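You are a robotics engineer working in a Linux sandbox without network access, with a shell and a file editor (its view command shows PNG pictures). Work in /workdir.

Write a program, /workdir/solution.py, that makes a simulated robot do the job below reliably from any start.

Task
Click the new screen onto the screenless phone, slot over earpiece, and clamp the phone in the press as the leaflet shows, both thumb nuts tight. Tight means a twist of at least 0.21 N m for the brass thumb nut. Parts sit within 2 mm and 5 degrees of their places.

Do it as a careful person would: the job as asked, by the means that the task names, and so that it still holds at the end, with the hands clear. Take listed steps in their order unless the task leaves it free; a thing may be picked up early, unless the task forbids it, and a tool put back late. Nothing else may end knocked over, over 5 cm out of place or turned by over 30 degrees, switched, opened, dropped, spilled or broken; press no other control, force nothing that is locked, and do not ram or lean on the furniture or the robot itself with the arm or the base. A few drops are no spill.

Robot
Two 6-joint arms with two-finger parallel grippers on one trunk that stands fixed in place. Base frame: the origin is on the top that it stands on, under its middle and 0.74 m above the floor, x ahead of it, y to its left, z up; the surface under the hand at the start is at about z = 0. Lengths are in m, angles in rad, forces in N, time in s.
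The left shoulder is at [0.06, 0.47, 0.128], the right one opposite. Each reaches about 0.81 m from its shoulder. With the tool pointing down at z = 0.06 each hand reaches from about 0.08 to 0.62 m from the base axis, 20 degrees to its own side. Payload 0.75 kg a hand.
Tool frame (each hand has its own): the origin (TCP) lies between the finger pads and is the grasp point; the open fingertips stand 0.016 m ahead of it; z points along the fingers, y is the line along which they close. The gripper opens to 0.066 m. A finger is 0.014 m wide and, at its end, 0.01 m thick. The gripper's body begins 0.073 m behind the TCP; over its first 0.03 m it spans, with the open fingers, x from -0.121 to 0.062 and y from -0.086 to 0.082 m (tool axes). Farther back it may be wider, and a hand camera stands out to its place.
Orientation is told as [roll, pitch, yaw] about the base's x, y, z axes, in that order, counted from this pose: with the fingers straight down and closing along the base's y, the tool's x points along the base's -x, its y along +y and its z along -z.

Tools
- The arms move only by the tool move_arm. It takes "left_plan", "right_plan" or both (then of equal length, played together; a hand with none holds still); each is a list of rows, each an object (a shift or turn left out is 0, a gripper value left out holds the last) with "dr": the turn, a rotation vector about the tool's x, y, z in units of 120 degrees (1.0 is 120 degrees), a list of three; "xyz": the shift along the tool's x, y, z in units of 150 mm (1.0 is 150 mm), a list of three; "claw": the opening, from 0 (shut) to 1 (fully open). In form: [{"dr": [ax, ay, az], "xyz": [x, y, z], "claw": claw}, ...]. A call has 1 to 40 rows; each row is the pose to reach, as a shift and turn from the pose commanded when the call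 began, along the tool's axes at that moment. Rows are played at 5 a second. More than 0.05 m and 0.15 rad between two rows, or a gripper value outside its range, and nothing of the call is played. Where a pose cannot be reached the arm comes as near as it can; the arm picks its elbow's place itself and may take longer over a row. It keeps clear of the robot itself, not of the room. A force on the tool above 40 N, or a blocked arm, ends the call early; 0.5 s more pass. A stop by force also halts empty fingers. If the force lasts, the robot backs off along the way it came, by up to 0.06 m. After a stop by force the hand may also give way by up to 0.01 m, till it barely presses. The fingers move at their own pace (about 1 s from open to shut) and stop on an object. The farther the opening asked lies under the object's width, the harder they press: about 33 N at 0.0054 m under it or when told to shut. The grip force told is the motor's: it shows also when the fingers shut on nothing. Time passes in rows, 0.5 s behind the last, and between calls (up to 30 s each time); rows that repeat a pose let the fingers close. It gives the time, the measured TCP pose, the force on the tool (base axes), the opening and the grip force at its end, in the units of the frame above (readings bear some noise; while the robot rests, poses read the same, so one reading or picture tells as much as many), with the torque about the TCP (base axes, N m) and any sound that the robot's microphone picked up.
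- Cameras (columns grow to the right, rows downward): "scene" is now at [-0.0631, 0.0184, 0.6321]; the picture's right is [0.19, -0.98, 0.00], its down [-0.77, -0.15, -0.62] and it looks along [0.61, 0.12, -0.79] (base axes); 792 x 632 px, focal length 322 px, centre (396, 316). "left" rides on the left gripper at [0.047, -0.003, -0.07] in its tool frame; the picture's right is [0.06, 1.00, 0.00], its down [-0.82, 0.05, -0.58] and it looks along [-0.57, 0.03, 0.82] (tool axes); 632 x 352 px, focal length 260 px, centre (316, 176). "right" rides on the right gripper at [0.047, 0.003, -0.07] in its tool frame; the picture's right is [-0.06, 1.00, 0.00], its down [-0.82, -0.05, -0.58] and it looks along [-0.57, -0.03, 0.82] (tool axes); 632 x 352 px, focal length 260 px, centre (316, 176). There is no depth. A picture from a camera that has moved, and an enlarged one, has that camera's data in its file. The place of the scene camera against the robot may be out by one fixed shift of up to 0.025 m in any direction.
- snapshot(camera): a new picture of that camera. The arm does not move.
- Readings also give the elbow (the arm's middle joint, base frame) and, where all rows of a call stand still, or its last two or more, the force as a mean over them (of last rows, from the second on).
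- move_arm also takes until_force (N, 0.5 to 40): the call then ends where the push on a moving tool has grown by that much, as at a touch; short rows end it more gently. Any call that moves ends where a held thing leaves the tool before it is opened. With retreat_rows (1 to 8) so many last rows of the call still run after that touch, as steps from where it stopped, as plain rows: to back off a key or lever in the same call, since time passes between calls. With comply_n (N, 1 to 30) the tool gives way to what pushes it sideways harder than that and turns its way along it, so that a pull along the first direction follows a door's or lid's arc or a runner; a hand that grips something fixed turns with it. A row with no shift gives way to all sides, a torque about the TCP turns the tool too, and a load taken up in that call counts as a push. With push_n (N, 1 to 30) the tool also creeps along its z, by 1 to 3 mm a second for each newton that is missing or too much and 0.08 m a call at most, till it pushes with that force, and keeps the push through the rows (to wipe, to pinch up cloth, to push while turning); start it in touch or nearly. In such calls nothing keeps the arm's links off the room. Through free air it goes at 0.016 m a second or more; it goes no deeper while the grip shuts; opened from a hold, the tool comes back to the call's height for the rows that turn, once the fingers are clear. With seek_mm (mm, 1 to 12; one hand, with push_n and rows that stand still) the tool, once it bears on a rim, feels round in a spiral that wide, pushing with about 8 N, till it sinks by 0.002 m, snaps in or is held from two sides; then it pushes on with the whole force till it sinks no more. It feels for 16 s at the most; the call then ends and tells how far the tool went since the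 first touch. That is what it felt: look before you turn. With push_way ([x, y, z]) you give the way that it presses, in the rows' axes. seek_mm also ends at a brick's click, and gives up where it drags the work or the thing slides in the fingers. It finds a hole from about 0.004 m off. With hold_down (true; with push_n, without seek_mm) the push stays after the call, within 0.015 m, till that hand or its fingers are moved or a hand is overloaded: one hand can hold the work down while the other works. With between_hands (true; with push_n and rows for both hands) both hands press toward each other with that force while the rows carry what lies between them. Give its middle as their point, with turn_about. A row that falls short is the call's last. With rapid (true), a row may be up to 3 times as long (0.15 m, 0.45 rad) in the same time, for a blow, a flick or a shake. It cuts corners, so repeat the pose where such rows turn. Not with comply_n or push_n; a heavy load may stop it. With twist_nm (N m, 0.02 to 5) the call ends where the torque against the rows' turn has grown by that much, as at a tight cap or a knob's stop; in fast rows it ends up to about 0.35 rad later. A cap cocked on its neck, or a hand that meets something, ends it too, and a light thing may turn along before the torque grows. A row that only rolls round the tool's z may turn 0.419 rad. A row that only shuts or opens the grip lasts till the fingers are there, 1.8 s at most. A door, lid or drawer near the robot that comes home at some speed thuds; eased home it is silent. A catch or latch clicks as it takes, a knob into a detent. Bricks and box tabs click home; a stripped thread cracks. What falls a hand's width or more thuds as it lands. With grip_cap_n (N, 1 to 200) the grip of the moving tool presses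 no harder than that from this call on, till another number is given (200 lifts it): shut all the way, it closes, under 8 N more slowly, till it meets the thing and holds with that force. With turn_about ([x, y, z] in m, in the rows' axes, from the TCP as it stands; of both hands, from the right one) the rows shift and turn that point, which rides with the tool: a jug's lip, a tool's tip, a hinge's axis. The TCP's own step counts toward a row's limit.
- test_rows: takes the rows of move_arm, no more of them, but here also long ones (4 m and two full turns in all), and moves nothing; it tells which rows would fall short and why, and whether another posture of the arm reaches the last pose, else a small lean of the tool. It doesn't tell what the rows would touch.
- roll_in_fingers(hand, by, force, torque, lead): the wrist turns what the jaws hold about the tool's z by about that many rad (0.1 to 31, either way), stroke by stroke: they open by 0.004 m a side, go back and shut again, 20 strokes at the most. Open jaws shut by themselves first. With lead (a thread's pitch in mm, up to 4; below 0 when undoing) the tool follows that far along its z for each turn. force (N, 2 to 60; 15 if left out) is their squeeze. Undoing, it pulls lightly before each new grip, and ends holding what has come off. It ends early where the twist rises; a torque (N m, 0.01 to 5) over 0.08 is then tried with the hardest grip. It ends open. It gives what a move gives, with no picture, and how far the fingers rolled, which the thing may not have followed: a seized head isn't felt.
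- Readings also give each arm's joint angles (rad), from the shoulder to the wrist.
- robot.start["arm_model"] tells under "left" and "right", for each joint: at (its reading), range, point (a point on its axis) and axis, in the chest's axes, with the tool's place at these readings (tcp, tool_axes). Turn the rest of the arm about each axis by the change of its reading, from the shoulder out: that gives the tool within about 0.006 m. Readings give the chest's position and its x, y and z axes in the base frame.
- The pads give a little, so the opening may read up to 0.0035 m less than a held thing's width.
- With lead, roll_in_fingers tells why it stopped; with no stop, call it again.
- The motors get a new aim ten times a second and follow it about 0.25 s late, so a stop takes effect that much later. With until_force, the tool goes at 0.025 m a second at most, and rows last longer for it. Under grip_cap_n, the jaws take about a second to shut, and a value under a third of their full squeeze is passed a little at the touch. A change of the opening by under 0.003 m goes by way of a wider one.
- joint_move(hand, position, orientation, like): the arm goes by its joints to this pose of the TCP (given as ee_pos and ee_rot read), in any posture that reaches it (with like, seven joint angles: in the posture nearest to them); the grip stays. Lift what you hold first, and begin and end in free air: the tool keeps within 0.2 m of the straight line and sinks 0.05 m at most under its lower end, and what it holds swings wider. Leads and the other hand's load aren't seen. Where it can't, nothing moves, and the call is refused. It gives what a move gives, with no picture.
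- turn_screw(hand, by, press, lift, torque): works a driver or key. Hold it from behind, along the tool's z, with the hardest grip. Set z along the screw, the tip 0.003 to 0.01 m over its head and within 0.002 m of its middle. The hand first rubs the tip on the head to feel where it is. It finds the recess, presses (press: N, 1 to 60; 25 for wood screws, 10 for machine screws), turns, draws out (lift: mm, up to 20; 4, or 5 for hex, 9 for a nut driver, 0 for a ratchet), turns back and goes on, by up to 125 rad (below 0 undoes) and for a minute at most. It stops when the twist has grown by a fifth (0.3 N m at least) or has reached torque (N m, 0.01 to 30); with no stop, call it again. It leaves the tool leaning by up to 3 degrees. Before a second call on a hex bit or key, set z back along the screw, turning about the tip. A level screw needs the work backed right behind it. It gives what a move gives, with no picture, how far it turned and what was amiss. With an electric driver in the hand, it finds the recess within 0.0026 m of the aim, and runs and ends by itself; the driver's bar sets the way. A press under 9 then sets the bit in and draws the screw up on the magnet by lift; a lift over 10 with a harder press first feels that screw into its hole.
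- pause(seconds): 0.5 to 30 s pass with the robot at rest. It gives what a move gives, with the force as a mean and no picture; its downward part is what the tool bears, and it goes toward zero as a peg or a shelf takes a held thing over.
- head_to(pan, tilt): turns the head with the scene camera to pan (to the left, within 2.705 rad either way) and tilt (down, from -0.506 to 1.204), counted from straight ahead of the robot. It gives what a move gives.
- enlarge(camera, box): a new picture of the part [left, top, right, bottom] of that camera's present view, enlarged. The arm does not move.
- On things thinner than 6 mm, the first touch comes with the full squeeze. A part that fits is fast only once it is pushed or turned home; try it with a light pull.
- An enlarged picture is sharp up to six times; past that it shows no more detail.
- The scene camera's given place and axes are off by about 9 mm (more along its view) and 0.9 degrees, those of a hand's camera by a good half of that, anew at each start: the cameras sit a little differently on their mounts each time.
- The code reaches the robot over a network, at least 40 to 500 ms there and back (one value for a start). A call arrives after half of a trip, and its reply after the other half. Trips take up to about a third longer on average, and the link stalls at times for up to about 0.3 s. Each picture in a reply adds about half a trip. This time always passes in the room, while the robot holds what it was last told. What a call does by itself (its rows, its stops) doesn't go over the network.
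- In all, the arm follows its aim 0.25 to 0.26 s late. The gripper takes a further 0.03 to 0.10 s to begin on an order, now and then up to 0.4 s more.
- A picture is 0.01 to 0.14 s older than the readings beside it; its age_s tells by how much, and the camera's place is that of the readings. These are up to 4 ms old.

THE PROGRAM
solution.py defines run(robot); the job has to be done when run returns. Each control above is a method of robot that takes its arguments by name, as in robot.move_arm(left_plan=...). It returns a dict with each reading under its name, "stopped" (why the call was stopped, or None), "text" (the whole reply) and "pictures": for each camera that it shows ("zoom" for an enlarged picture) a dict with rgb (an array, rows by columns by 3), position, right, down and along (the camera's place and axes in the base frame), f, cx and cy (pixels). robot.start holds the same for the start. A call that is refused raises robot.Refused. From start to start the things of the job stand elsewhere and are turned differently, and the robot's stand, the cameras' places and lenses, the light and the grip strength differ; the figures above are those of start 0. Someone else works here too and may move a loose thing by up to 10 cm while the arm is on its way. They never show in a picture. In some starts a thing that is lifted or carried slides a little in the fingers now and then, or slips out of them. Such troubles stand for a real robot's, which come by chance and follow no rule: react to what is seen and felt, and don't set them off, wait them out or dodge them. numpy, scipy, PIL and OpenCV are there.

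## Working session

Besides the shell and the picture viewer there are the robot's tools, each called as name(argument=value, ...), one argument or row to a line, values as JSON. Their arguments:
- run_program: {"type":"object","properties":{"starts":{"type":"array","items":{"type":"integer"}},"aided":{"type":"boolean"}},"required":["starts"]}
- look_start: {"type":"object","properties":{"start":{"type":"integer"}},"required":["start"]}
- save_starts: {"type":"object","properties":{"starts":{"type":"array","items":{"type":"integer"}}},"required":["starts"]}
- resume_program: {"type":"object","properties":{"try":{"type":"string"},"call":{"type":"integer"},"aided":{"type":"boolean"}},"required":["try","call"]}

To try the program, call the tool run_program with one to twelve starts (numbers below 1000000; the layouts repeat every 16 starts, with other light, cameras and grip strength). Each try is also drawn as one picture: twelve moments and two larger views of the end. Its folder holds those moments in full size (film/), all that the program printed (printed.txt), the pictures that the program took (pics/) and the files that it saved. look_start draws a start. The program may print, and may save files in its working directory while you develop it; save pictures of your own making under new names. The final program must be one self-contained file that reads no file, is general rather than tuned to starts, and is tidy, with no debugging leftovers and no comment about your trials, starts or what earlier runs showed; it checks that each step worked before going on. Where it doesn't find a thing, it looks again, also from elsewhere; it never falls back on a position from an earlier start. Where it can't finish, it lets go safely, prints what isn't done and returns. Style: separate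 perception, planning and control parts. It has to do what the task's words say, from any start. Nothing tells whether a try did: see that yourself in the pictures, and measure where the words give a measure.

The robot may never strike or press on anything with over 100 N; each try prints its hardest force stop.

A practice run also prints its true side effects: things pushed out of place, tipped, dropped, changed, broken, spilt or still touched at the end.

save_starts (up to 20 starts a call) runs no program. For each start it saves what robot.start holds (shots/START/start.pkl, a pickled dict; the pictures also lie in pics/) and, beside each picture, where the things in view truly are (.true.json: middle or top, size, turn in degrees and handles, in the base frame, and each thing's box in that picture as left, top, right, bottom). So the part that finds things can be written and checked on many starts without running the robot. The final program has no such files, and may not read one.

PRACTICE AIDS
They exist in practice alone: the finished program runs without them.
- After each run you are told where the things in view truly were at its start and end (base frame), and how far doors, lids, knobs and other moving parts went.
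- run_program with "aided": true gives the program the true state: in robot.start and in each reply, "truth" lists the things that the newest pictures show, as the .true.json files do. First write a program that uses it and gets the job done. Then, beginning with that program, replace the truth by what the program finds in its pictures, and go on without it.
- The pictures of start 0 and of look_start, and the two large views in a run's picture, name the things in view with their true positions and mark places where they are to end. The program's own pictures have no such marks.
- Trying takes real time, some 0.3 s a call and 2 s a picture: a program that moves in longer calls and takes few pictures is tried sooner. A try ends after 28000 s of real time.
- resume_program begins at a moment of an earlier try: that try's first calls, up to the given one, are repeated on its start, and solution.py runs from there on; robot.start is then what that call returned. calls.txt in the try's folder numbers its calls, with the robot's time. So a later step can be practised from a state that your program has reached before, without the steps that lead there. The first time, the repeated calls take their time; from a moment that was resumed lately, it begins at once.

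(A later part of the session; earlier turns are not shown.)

run_program(
  starts=[407,108,403,308,401,415],
)

```text
start 407: the program ran to its end; ended at 1870 s after 1023 calls; force stops 2, the hardest at 40 N; side effects: none; picture: runs/053_start407/film.png
truly, at the start (base frame, m): green phone mould middle [0.155, 0.086, 0.009], turned 81.0 degrees; screenless pink phone middle [0.251, -0.288, 0.018], turned -82.0 degrees; black press pad middle [0.265, 0.285, 0.018], turned -76.0 degrees; red pressure plate middle [0.345, 0.305, 0.019], turned -76.0 degrees; new white screen middle [0.336, -0.276, 0.015], turned -82.0 degrees; brass thumb nut middle [0.154, -0.057, 0.008], turned -56.0 degrees; brass thumb nut middle [0.425, -0.017, 0.008], turned 54.0 degrees; grey press mat middle [0.263, 0.284, 0.007], turned -76.0 degrees; screen press leaflet middle [0.61, -0.057, 0.133], turned -86.0 degrees; grey screen mat middle [0.331, -0.299, 0.007], turned -82.0 degrees
truly, at the end (base frame, m): green phone mould middle [0.321, 0.009, 0.02], turned 90.0 degrees; screenless pink phone middle [0.321, 0.009, 0.025], turned -90.0 degrees; black press pad middle [0.32, 0.01, 0.033], turned -90.0 degrees; red pressure plate middle [0.32, 0.01, 0.042], turned -90.0 degrees; new white screen middle [0.321, 0.009, 0.029], turned -90.0 degrees; brass thumb nut middle [0.32, 0.094, 0.055], turned -82.0 degrees; brass thumb nut middle [0.32, -0.074, 0.055], turned 47.0 degrees; grey screen mat middle [0.331, -0.299, 0.007], turned -82.0 degrees; grey press mat middle [0.263, 0.284, 0.007], turned -76.0 degrees
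P clicked ['snap', 'pop', 'snap'] call 107
P    before overrun S plate (0.6 0.3 37.2 | -0.9 -0.1 -180.0) pad (0.5 -0.4 29.4 | -0.2 0.0 179.7)
P    overrun p plate (0.5 0.1 38.2 | -0.8 -1.3 -179.6) pad (0.5 -0.9 29.7 | -0.3 -0.9 -179.7)
P    undone p plate (0.2 0.3 37.1 | -1.1 -0.3 179.9) pad (0.5 -0.6 29.5 | -0.2 -0.6 -179.9)
The screen is on and clamped. The nuts withstood 0.41 and 0.40 N m.
P forcing a redo
P    opening S plate (0.3 0.5 37.3 | -0.9 -0.2 179.9) pad (0.7 -0.9 29.7 | -0.3 -0.6 -179.7)
P took out nut (424.7 -17.6 2.1 | 0.1 0.6 0.0) call 502
P took out nut (154.2 -58.3 0.2 | 0.3 0.0 0.0) call 556
Trying again: the left arm was stopped in row 6 (left hand): the force on the tool passed its limit at 40 N (the readings are from after the stop).
While putting the plate back: the left arm was stopped in row 11 (left hand): the arm was blocked (hand on something outside).
P took out plate (344.8 303.5 13.6 | 0.6 -0.2 102.9) call 592
Trying again: the pad is not where it was.
Trying again: the left arm was stopped in row 4 (left hand): the force on the tool passed its limit at 40 N (the readings are from after the stop).
While putting the pad back: the left arm was stopped in row 4 (left hand): the held thing left the tool.
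P took out pad (260.2 279.9 18.9 | -6.4 1.5 103.8) call 630
P clicked ['snap', 'pop', 'snap', 'pop', 'snap', 'pop', 'snap', 'pop', 'snap', 'pop', 'snap', 'pop', 'snap'] call 638
Trying again: the nut is not where it was.
The screen is on and clamped. The nuts withstood 0.42 and 0.37 N m.
SOUNDS ['snap', 'pop', 'snap', 'pop', 'snap', 'pop', 'snap', 'pop', 'snap', 'pop', 'snap', 'pop', 'snap', 'pop', 'snap', 'pop', 'snap', 'pop', 'snap', 'pop', 'snap', 'pop', 'snap'] calls 1023 real 1986

start 108: the program ran to its end; ended at 1658 s after 674 calls; force stops 0; side effects: none; picture: runs/053_start108/film.png
truly, at the start (base frame, m): green phone mould middle [0.182, 0.28, 0.014], turned 62.0 degrees; screenless pink phone middle [0.221, -0.282, 0.018], turned -62.0 degrees; black press pad middle [0.318, 0.263, 0.018], turned -107.0 degrees; red pressure plate middle [0.397, 0.239, 0.019], turned -107.0 degrees; new white screen middle [0.297, -0.242, 0.015], turned -62.0 degrees; brass thumb nut middle [0.414, -0.282, 0.012], turned 45.0 degrees; brass thumb nut middle [0.31, -0.342, 0.012], turned 93.0 degrees; grey screen mat middle [0.301, -0.265, 0.007], turned -62.0 degrees; grey press mat middle [0.316, 0.264, 0.007], turned -107.0 degrees; screen press leaflet middle [0.61, 0.027, 0.133], turned -90.0 degrees
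truly, at the end (base frame, m): green phone mould middle [0.27, 0.009, 0.02], turned 90.0 degrees; screenless pink phone middle [0.27, 0.009, 0.026], turned -90.0 degrees; black press pad middle [0.399, 0.237, 0.018], turned -107.0 degrees; red pressure plate middle [0.4, 0.237, 0.027], turned -107.0 degrees; new white screen middle [0.27, 0.009, 0.029], turned -90.0 degrees; brass thumb nut middle [0.414, -0.282, 0.012], turned -167.0 degrees; brass thumb nut middle [0.312, -0.34, 0.012], turned 170.0 degrees; grey screen mat middle [0.301, -0.265, 0.007], turned -62.0 degrees; grey press mat middle [0.316, 0.263, 0.007], turned -107.0 degrees
P clicked ['snap'] call 90
P    before overrun S plate (0.1 0.2 37.5 | -0.6 -0.0 -179.8) pad (-0.8 0.1 29.1 | 0.2 0.2 -180.0)
P    overrun p plate (-0.1 0.1 37.8 | -0.4 0.4 -180.0) pad (-0.8 0.1 29.1 | 0.1 0.2 -180.0)
P    undone p plate (-0.3 0.1 37.4 | -0.6 0.0 -179.8) pad (-0.8 0.2 29.1 | 0.1 0.2 -180.0)
The screen is on and clamped. The nuts withstood 0.35 and 0.37 N m.
P forcing a redo
P    opening S plate (-0.3 -0.1 37.3 | -0.5 0.1 -179.9) pad (-0.8 0.2 29.2 | 0.3 0.2 -180.0)
P took out nut (317.5 -340.7 3.0 | 0.3 0.0 0.0) call 511
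P took out nut (419.4 -281.6 2.9 | 0.2 0.1 0.0) call 566
P took out plate (401.6 239.7 19.0 | 0.3 -0.6 73.9) call 582
Trying again: the pad is not where it was.
Trying again: the pad is out of reach.
Traceback (most recent call last):
  File "solution.py", line 2594, in run
    _say('=== step', k, name); step(); _save(job, k + 1)
                               ~~~~^^
  File "solution.py", line 2509, in g
    if after: after(self, out, b, *a, **k)
              ~~~~~^^^^^^^^^^^^^^^^^^^^^^^
  File "solution.py", line 2680, in _force_redo
    for step in (s.open_press, s.click_screen, s.fit_pad, s.fit_plate, s.fit_nuts, s.tighten_nuts): step()
                                                                                                    ~~~~^^
  File "solution.py", line 2508, in g
    out = f(self, *a, **k)
  File "solution.py", line 2412, in open_press
    self.handler.take_out(part)
    ~~~~~~~~~~~~~~~~~~~~~^^^^^^
  File "solution.py", line 2508, in g
    out = f(self, *a, **k)
  File "solution.py", line 2164, in take_out
    self.locate(part)
    ~~~~~~~~~~~^^^^^^
  File "solution.py", line 1837, in locate
    raise Trouble('the %s is not to be seen' % part.name)
<run_path>.Trouble: the pad is not to be seen

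SOUNDS ['snap', 'pop', 'snap', 'pop', 'snap', 'pop', 'snap'] calls 674 real 1690

start 403: the program ran to its end; ended at 143 s after 102 calls; force stops 2, the hardest at 41 N; side effects: none; picture: runs/053_start403/film.png
truly, at the start (base frame, m): green phone mould middle [0.075, 0.223, 0.006], turned -112.0 degrees; screenless pink phone middle [0.271, -0.11, 0.018], turned -95.0 degrees; black press pad middle [0.392, 0.443, 0.018], turned -90.0 degrees; red pressure plate middle [0.474, 0.443, 0.019], turned -90.0 degrees; new white screen middle [0.357, -0.116, 0.015], turned -95.0 degrees; brass thumb nut middle [0.113, 0.078, 0.008], turned -27.0 degrees; brass thumb nut middle [0.351, -0.217, 0.012], turned -169.0 degrees; grey press mat middle [0.39, 0.443, 0.007], turned -90.0 degrees; grey screen mat middle [0.347, -0.138, 0.007], turned -95.0 degrees; screen press leaflet middle [0.636, 0.201, 0.133], turned -91.0 degrees
truly, at the end (base frame, m): green phone mould middle [0.319, 0.156, 0.067], turned -90.0 degrees; screenless pink phone middle [0.271, -0.11, 0.018], turned -95.0 degrees; black press pad middle [0.392, 0.443, 0.018], turned -90.0 degrees; red pressure plate middle [0.474, 0.443, 0.019], turned -90.0 degrees; new white screen middle [0.357, -0.116, 0.015], turned -95.0 degrees; brass thumb nut middle [0.113, 0.078, 0.008], turned -27.0 degrees; brass thumb nut middle [0.351, -0.217, 0.012], turned -169.0 degrees; grey press mat middle [0.39, 0.443, 0.007], turned -90.0 degrees; grey screen mat middle [0.347, -0.138, 0.007], turned -95.0 degrees; screen press leaflet middle [0.636, 0.201, 0.133], turned -91.0 degrees
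Trying again: the left arm was stopped in row 3 (left hand): the force on the tool passed its limit at 41 N (the readings are from after the stop).
While putting the mould back: the left arm was stopped in row 5 (left hand): the force on the tool passed its limit at 40 N (the readings are from after the stop).
Trying again: the mould does not line up.
While putting the mould back: the left arm was out of reach.
Traceback (most recent call last):
  File "solution.py", line 2594, in run
    _say('=== step', k, name); step(); _save(job, k + 1)
                               ~~~~^^
  File "solution.py", line 2339, in fit_mould
    self.lay_on(self.bench.mould, self.bench.press)
    ~~~~~~~~~~~^^^^^^^^^^^^^^^^^^^^^^^^^^^^^^^^^^^^
  File "solution.py", line 2336, in lay_on
    self.handler.install(part, lambda: level_over(below, HANDLING[part.name].seat) @ flat(0, 0, 0, turn))
    ~~~~~~~~~~~~~~~~~~~~^^^^^^^^^^^^^^^^^^^^^^^^^^^^^^^^^^^^^^^^^^^^^^^^^^^^^^^^^^^^^^^^^^^^^^^^^^^^^^^^^
  File "solution.py", line 2140, in install
    self.locate(part)
    ~~~~~~~~~~~^^^^^^
  File "solution.py", line 1827, in locate
    self.make_room_for(None)
    ~~~~~~~~~~~~~~~~~~^^^^^^
  File "solution.py", line 1822, in make_room_for
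    other.park()
    ~~~~~~~~~~^^
  File "solution.py", line 1438, in park
    self.travel(place)
    ~~~~~~~~~~~^^^^^^^
  File "solution.py", line 1416, in travel
    self.follow(self.thinned([self.q] + up) + across + self.line(tops[-1], targets[-1], 20 * MM), 45 * MM, claw)
    ~~~~~~~~~~~^^^^^^^^^^^^^^^^^^^^^^^^^^^^^^^^^^^^^^^^^^^^^^^^^^^^^^^^^^^^^^^^^^^^^^^^^^^^^^^^^^^^^^^^^^^^^^^^^
  File "solution.py", line 1387, in follow
    self.play(self.spaced(aims, stride) + [aims[-1], last], claw, **options)
    ~~~~~~~~~^^^^^^^^^^^^^^^^^^^^^^^^^^^^^^^^^^^^^^^^^^^^^^^^^^^^^^^^^^^^^^^
  File "solution.py", line 2508, in g
    out = f(self, *a, **k)
  File "solution.py", line 1352, in play
    demand(options, 'the %s arm was %s' % (self.side, stop.split(';')[0]))
    ~~~~~~^^^^^^^^^^^^^^^^^^^^^^^^^^^^^^^^^^^^^^^^^^^^^^^^^^^^^^^^^^^^^^^^
  File "solution.py", line 797, in demand
    raise Trouble(complaint)
<run_path>.Trouble: the left arm was out of reach

SOUNDS [] calls 102 real 201

start 308: the program ran to its end; ended at 1384 s after 651 calls; force stops 0; side effects: none; picture: runs/053_start308/film.png
truly, at the start (base frame, m): green phone mould middle [0.128, 0.184, 0.006], turned -170.0 degrees; screenless pink phone middle [0.209, -0.165, 0.018], turned -64.0 degrees; black press pad middle [0.344, 0.474, 0.018], turned -72.0 degrees; red pressure plate middle [0.422, 0.5, 0.019], turned -72.0 degrees; new white screen middle [0.286, -0.127, 0.015], turned -64.0 degrees; brass thumb nut middle [0.397, 0.147, 0.008], turned -31.0 degrees; brass thumb nut middle [0.473, 0.085, 0.008], turned -144.0 degrees; grey press mat middle [0.342, 0.474, 0.007], turned -72.0 degrees; grey screen mat middle [0.288, -0.15, 0.007], turned -64.0 degrees; screen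 press leaflet middle [0.645, 0.231, 0.133], turned -93.0 degrees
truly, at the end (base frame, m): green phone mould middle [0.32, 0.159, 0.02], turned 90.0 degrees; screenless pink phone middle [0.32, 0.159, 0.026], turned -90.0 degrees; black press pad middle [0.424, 0.5, 0.018], turned -72.0 degrees; red pressure plate middle [0.424, 0.499, 0.027], turned -72.0 degrees; new white screen middle [0.32, 0.159, 0.029], turned -91.0 degrees; brass thumb nut middle [0.398, 0.145, 0.008], turned 149.0 degrees; brass thumb nut middle [0.474, 0.084, 0.008], turned 96.0 degrees; grey press mat middle [0.342, 0.474, 0.007], turned -72.0 degrees; grey screen mat middle [0.288, -0.15, 0.007], turned -64.0 degrees; screen press leaflet middle [0.645, 0.231, 0.133], turned -93.0 degrees
Trying again: the mould is not where it was.
P clicked ['snap'] call 101
Trying again: the pad is not to be seen in the press.
P    before overrun S plate (0.1 -0.2 36.6 | -0.8 0.2 -180.0) pad (1.0 -1.2 29.1 | 0.3 -0.1 -0.0)
P    overrun p plate (0.2 -0.9 37.4 | -0.7 -1.3 -179.4) pad (0.8 -1.6 29.3 | 0.4 0.9 0.5)
P    undone p plate (-0.5 -0.1 36.7 | -0.9 0.1 179.9) pad (0.8 -1.2 29.1 | 0.5 -0.2 -0.1)
The screen is on and clamped. The nuts withstood 0.36 and 0.37 N m.
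P forcing a redo
P    opening S plate (-0.3 -0.2 36.8 | -0.9 0.1 179.9) pad (0.8 -1.1 29.1 | 0.7 -0.1 -0.1)
P took out nut (475.6 87.5 1.6 | -0.0 0.5 -0.0) call 481
P took out nut (475.3 87.4 1.8 | -0.0 0.5 -0.0) call 538
P took out plate (429.5 503.9 20.3 | 0.2 -0.3 108.6) call 556
Trying again: the pad is not where it was.
Trying again: the pad is not where it was.
Traceback (most recent call last):
  File "solution.py", line 2594, in run
    _say('=== step', k, name); step(); _save(job, k + 1)
                               ~~~~^^
  File "solution.py", line 2509, in g
    if after: after(self, out, b, *a, **k)
              ~~~~~^^^^^^^^^^^^^^^^^^^^^^^
  File "solution.py", line 2680, in _force_redo
    for step in (s.open_press, s.click_screen, s.fit_pad, s.fit_plate, s.fit_nuts, s.tighten_nuts): step()
                                                                                                    ~~~~^^
  File "solution.py", line 2508, in g
    out = f(self, *a, **k)
  File "solution.py", line 2412, in open_press
    self.handler.take_out(part)
    ~~~~~~~~~~~~~~~~~~~~~^^^^^^
  File "solution.py", line 2508, in g
    out = f(self, *a, **k)
  File "solution.py", line 2164, in take_out
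    self.locate(part)
    ~~~~~~~~~~~^^^^^^
  File "solution.py", line 1837, in locate
    raise Trouble('the %s is not to be seen' % part.name)
<run_path>.Trouble: the pad is not to be seen

SOUNDS ['snap', 'pop', 'snap', 'pop', 'snap'] calls 651 real 1570

start 401: the program ran to its end; ended at 1145 s after 596 calls; force stops 0; side effects: none; picture: runs/053_start401/film.png
truly, at the start (base frame, m): green phone mould middle [0.186, 0.068, 0.006], turned 131.0 degrees; screenless pink phone middle [0.263, -0.263, 0.018], turned -93.0 degrees; black press pad middle [0.241, 0.3, 0.018], turned -92.0 degrees; red pressure plate middle [0.323, 0.297, 0.019], turned -92.0 degrees; new white screen middle [0.348, -0.268, 0.015], turned -93.0 degrees; brass thumb nut middle [0.072, -0.18, 0.008], turned -164.0 degrees; brass thumb nut middle [0.252, -0.158, 0.008], turned 43.0 degrees; grey screen mat middle [0.339, -0.29, 0.007], turned -93.0 degrees; screen press leaflet middle [0.57, 0.109, 0.133], turned -101.0 degrees; grey press mat middle [0.239, 0.3, 0.007], turned -92.0 degrees
truly, at the end (base frame, m): green phone mould middle [0.32, 0.01, 0.02], turned 90.0 degrees; screenless pink phone middle [0.32, 0.01, 0.026], turned -90.0 degrees; black press pad middle [0.364, 0.047, 0.022], turned -90.0 degrees; red pressure plate middle [0.324, 0.295, 0.019], turned -92.0 degrees; new white screen middle [0.32, 0.01, 0.029], turned -90.0 degrees; brass thumb nut middle [0.072, -0.178, 0.008], turned -84.0 degrees; brass thumb nut middle [0.255, -0.157, 0.008], turned 111.0 degrees; grey press mat middle [0.239, 0.3, 0.007], turned -92.0 degrees; grey screen mat middle [0.339, -0.29, 0.007], turned -93.0 degrees
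P clicked ['snap'] call 91
P    before overrun S plate (0.7 -0.8 37.0 | -0.9 -0.1 -180.0) pad (0.6 -1.4 29.1 | -0.1 -0.0 178.8)
P    overrun p plate (0.6 -0.8 37.5 | -0.9 -1.0 -179.7) pad (0.6 -1.8 29.3 | -0.1 -0.4 179.0)
P    undone S plate (0.5 -0.8 36.8 | -0.9 -0.2 179.9) pad (0.6 -2.1 29.5 | -0.2 -0.8 179.2)
The screen is on and clamped. The nuts withstood 0.35 and 0.39 N m.
P forcing a redo
P    opening S plate (0.5 -0.7 37.0 | -0.9 -0.1 179.9) pad (0.6 -1.9 29.5 | -0.2 -0.8 179.5)
P took out nut (255.1 -157.5 -0.8 | 0.4 -0.0 -0.0) call 489
P took out nut (72.7 -177.9 -1.2 | 0.1 -0.3 -0.0) call 549
P took out plate (326.2 295.3 12.3 | 0.7 -0.3 87.9) call 566
Trying again: the pad is not where it was.
Trying again: the fingers missed the pad.
Trying again: the pad is out of reach.
Trying again: the pad is out of reach.
Traceback (most recent call last):
  File "solution.py", line 2594, in run
    _say('=== step', k, name); step(); _save(job, k + 1)
                               ~~~~^^
  File "solution.py", line 2509, in g
    if after: after(self, out, b, *a, **k)
              ~~~~~^^^^^^^^^^^^^^^^^^^^^^^
  File "solution.py", line 2680, in _force_redo
    for step in (s.open_press, s.click_screen, s.fit_pad, s.fit_plate, s.fit_nuts, s.tighten_nuts): step()
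                                                                                                    ~~~~^^
  File "solution.py", line 2508, in g
    out = f(self, *a, **k)
  File "solution.py", line 2412, in open_press
    self.handler.take_out(part)
    ~~~~~~~~~~~~~~~~~~~~~^^^^^^
  File "solution.py", line 2508, in g
    out = f(self, *a, **k)
  File "solution.py", line 2167, in take_out
    raise Trouble('the %s does not come off the press' % part.name)
<run_path>.Trouble: the pad does not come off the press

SOUNDS ['snap', 'pop', 'snap', 'snap', 'pop', 'snap'] calls 596 real 1169

start 415: the program ran to its end; ended at 1371 s after 658 calls; force stops 0; side effects: none; picture: runs/053_start415/film.png
truly, at the start (base frame, m): green phone mould middle [0.186, 0.314, 0.015], turned -145.0 degrees; screenless pink phone middle [0.169, -0.194, 0.018], turned -107.0 degrees; black press pad middle [0.335, 0.364, 0.018], turned -84.0 degrees; red pressure plate middle [0.416, 0.372, 0.019], turned -84.0 degrees; new white screen middle [0.251, -0.219, 0.015], turned -107.0 degrees; brass thumb nut middle [0.422, 0.161, 0.008], turned 38.0 degrees; brass thumb nut middle [0.15, -0.293, 0.012], turned 35.0 degrees; grey press mat middle [0.333, 0.364, 0.007], turned -84.0 degrees; screen press leaflet middle [0.587, -0.042, 0.133], turned -98.0 degrees; grey screen mat middle [0.237, -0.237, 0.007], turned -107.0 degrees
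truly, at the end (base frame, m): green phone mould middle [0.321, 0.06, 0.02], turned -90.0 degrees; screenless pink phone middle [0.321, 0.06, 0.026], turned -90.0 degrees; black press pad middle [0.417, 0.372, 0.018], turned -84.0 degrees; red pressure plate middle [0.418, 0.372, 0.027], turned -84.0 degrees; new white screen middle [0.321, 0.06, 0.029], turned -90.0 degrees; brass thumb nut middle [0.423, 0.161, 0.008], turned 93.0 degrees; brass thumb nut middle [0.15, -0.295, 0.012], turned 118.0 degrees; grey press mat middle [0.333, 0.364, 0.007], turned -84.0 degrees; grey screen mat middle [0.237, -0.237, 0.007], turned -107.0 degrees
While pressing on the screen: the screen is not to be seen in the press.
P clicked ['snap'] call 112
P    before overrun p plate (-0.3 0.6 37.2 | -0.2 0.1 179.9) pad (-0.3 -1.0 29.6 | 1.3 0.1 -180.0)
P    overrun p plate (-0.4 0.1 38.3 | -0.3 -1.4 -179.6) pad (-0.3 -1.2 29.8 | 1.2 -0.5 -179.6)
P    undone p plate (-0.8 0.6 37.6 | -0.7 -0.6 179.9) pad (-0.3 -0.8 29.5 | 1.2 -0.1 -179.8)
The screen is on and clamped. The nuts withstood 0.35 and 0.35 N m.
P forcing a redo
P    opening S plate (-0.8 0.5 37.5 | -0.4 -0.4 179.5) pad (-0.3 -1.4 29.6 | 1.2 -0.1 179.7)
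P took out nut (151.3 -303.3 1.7 | -0.1 -0.2 0.0) call 502
P took out nut (418.1 153.8 4.3 | -0.3 0.4 -0.0) call 556
P took out plate (414.7 366.4 21.9 | 0.1 0.1 96.3) call 574
Trying again: the pad is not where it was.
Traceback (most recent call last):
  File "solution.py", line 2594, in run
    _say('=== step', k, name); step(); _save(job, k + 1)
                               ~~~~^^
  File "solution.py", line 2509, in g
    if after: after(self, out, b, *a, **k)
              ~~~~~^^^^^^^^^^^^^^^^^^^^^^^
  File "solution.py", line 2680, in _force_redo
    for step in (s.open_press, s.click_screen, s.fit_pad, s.fit_plate, s.fit_nuts, s.tighten_nuts): step()
                                                                                                    ~~~~^^
  File "solution.py", line 2508, in g
    out = f(self, *a, **k)
  File "solution.py", line 2412, in open_press
    self.handler.take_out(part)
    ~~~~~~~~~~~~~~~~~~~~~^^^^^^
  File "solution.py", line 2508, in g
    out = f(self, *a, **k)
  File "solution.py", line 2164, in take_out
    self.locate(part)
    ~~~~~~~~~~~^^^^^^
  File "solution.py", line 1837, in locate
    raise Trouble('the %s is not to be seen' % part.name)
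<run_path>.Trouble: the pad is not to be seen

SOUNDS ['snap', 'pop', 'snap', 'pop', 'snap', 'pop', 'snap'] calls 658 real 1460
```

```bash
cd /workdir && ls && wc -l src/*.py && diff -r src src_049 | head -300
```

```text
build.sh
dev
pics
runs
shots
solution.py
solution_049_final.py.bak
src
src_029
src_031
src_035
src_036
src_038
src_040
src_044
src_045
src_046
src_047
src_049
start0
   230 src/a_head.py
   172 src/b_shapes.py
   388 src/c_vision.py
   363 src/d_bench.py
   354 src/e_control.py
   276 src/f_plan.py
   670 src/g_job.py
  2453 total
diff -r src/f_plan.py src_049/f_plan.py
78,79d77
<         self.nut_holder = [Body('hand', gripper_shape())]
<         self.nut_holder += [Body('blade', blade_shape(k), pose((0, k * 15 * MM, 0))) for k in (-1, 1)]
104,112d101
<     def goal_cost(self, arm, part, goal, grasp):
<         """The cost of holding a part at a goal: by reach and, for a nut, by hiding it from the scene camera."""
<         cost = self.reach_cost(arm, goal @ grasp)
<         if cost < np.inf and not part.shape.symmetry:
<             eye = apply(inv(goal @ grasp), self.bench.scene.world[:3, 3])
<             shown = np.sum(~hidden(apply(inv(grasp), part.shape.edges[:88, :3]), eye, self.nut_holder))
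<             cost += 0.5 * ramp(shown, 30, 10)
<         return cost
< 
123c112
<                 ends = sorted((self.goal_cost(arm, part, T, grasp), k) for k, T in enumerate(goals))[:2]
---
>                 ends = sorted((self.reach_cost(arm, T @ grasp), k) for k, T in enumerate(goals))[:2]
272c261
<         T = flat(*nut.world[:2, 3], PLATE_TOP, 0) @ grasp_pose(nut, 0, 0, 0, -9.5 * MM)
---
>         T = flat(*nut.world[:2, 3], PLATE_TOP, 0) @ grasp_pose(nut, 0, 0, 0, -6.5 * MM)
diff -r src/g_job.py src_049/g_job.py
34d33
<         self.origins = {}
235,237d233
<         self.open_hands(part)
< 
<     def open_hands(self, part):
359d354
<             self.origins.setdefault(part, source)
371,385d365
<     def take_out(self, part):
<         """Take a part off the press: to where it lay at first, or else to a bare spot."""
<         goals = alike(part, self.origins[part])
<         self.bench.stack.remove(part)
<         for _ in range(4):
<             try:
<                 self.put_aside(part, self.planner.best(part, goals) or self.planner.relay(part, goals))
<             except Trouble as trouble:
<                 print('Trying again: %s.' % trouble)
<                 self.back_out(part, goals[0])
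<             self.locate(part)
<             if not self.bench.press.tops(part.world[None, :3, 3]).any():
<                 return self.bench.forget(part)
<         raise Trouble('the %s does not come off the press' % part.name)
< 
394c374
<     ROOM, SEEN_DOWN = 0.6 * MM, 3 * MM
---
>     ROOM, SEEN_DOWN = 0.6 * MM, 2.5 * MM
422c402
<             return np.r_[(apply(T, (0, 0, 13 * MM)) - goal) * (1, 1, 0.65), 0.04 * T[:2, 2]]
---
>             return np.r_[(apply(T, (0, 0, 13 * MM)) - goal) * (1, 1, 0.5), 0.04 * T[:2, 2]]
471c451
<             self.stand_upright(nut, PLATE_TOP + height - 1.6 * MM)
---
>             self.stand_upright(nut, PLATE_TOP + height - 1.2 * MM)
476,488d455
<     def run_up(self, nut):
<         """Undo a nut until it lies loose on its thread."""
<         loose, height = HANDLING['nut'].seat - PLATE_TOP, 0.0
<         for _ in range(3):
<             arm = self.go_to(nut, look=False)
<             self.stand_upright(nut, PLATE_TOP + height)
<             self.spin(arm, nut, (height - loose - 2 * MM) / THREAD_LEAD)
<             self.stand_upright(nut, PLATE_TOP + loose)
<             height = self.seen_height(arm, nut)
<             if height > loose - 1.5 * MM:
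<                 return
<         raise Trouble('a nut does not come undone')
< 
519d485
<                 self.handler.open_hands(nut)
527a494,497
>     def loosen(self, nuts):
>         for nut in 2 * nuts:
>             self.spin(self.go_to(nut, look=False), nut, -1.2)
> 
621,630d590
<     def top_down(self, parts):
<         return [body for body in reversed(self.bench.stack) if body in parts]
< 
<     def open_press(self):
<         bench = self.bench
<         for part in self.top_down(bench.nuts + [bench.plate, bench.pad]):
<             if part in bench.nuts:
<                 self.turner.run_up(part)
<             self.handler.take_out(part)
< 
632,633c592,594
<         """Uneven pressure can unclick the screen and shift it. Then the press is opened and the screen clicked anew."""
<         twists = self.turner.tighten(self.top_down(self.bench.nuts))
---
>         """Uneven pressure can unclick the screen. Then it is pressed on anew."""
>         nuts = [body for body in reversed(self.bench.stack) if body in self.bench.nuts]
>         twists = self.turner.tighten(nuts)
637,639c598,599
<                 for step in (self.open_press, self.click_screen, self.fit_pad, self.fit_plate, self.fit_nuts):
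<                     step()
<                 twists = self.turner.tighten(self.top_down(self.bench.nuts))
---
>                 self.turner.loosen(nuts)
>                 twists = self.turner.tighten(nuts[::-1])
```

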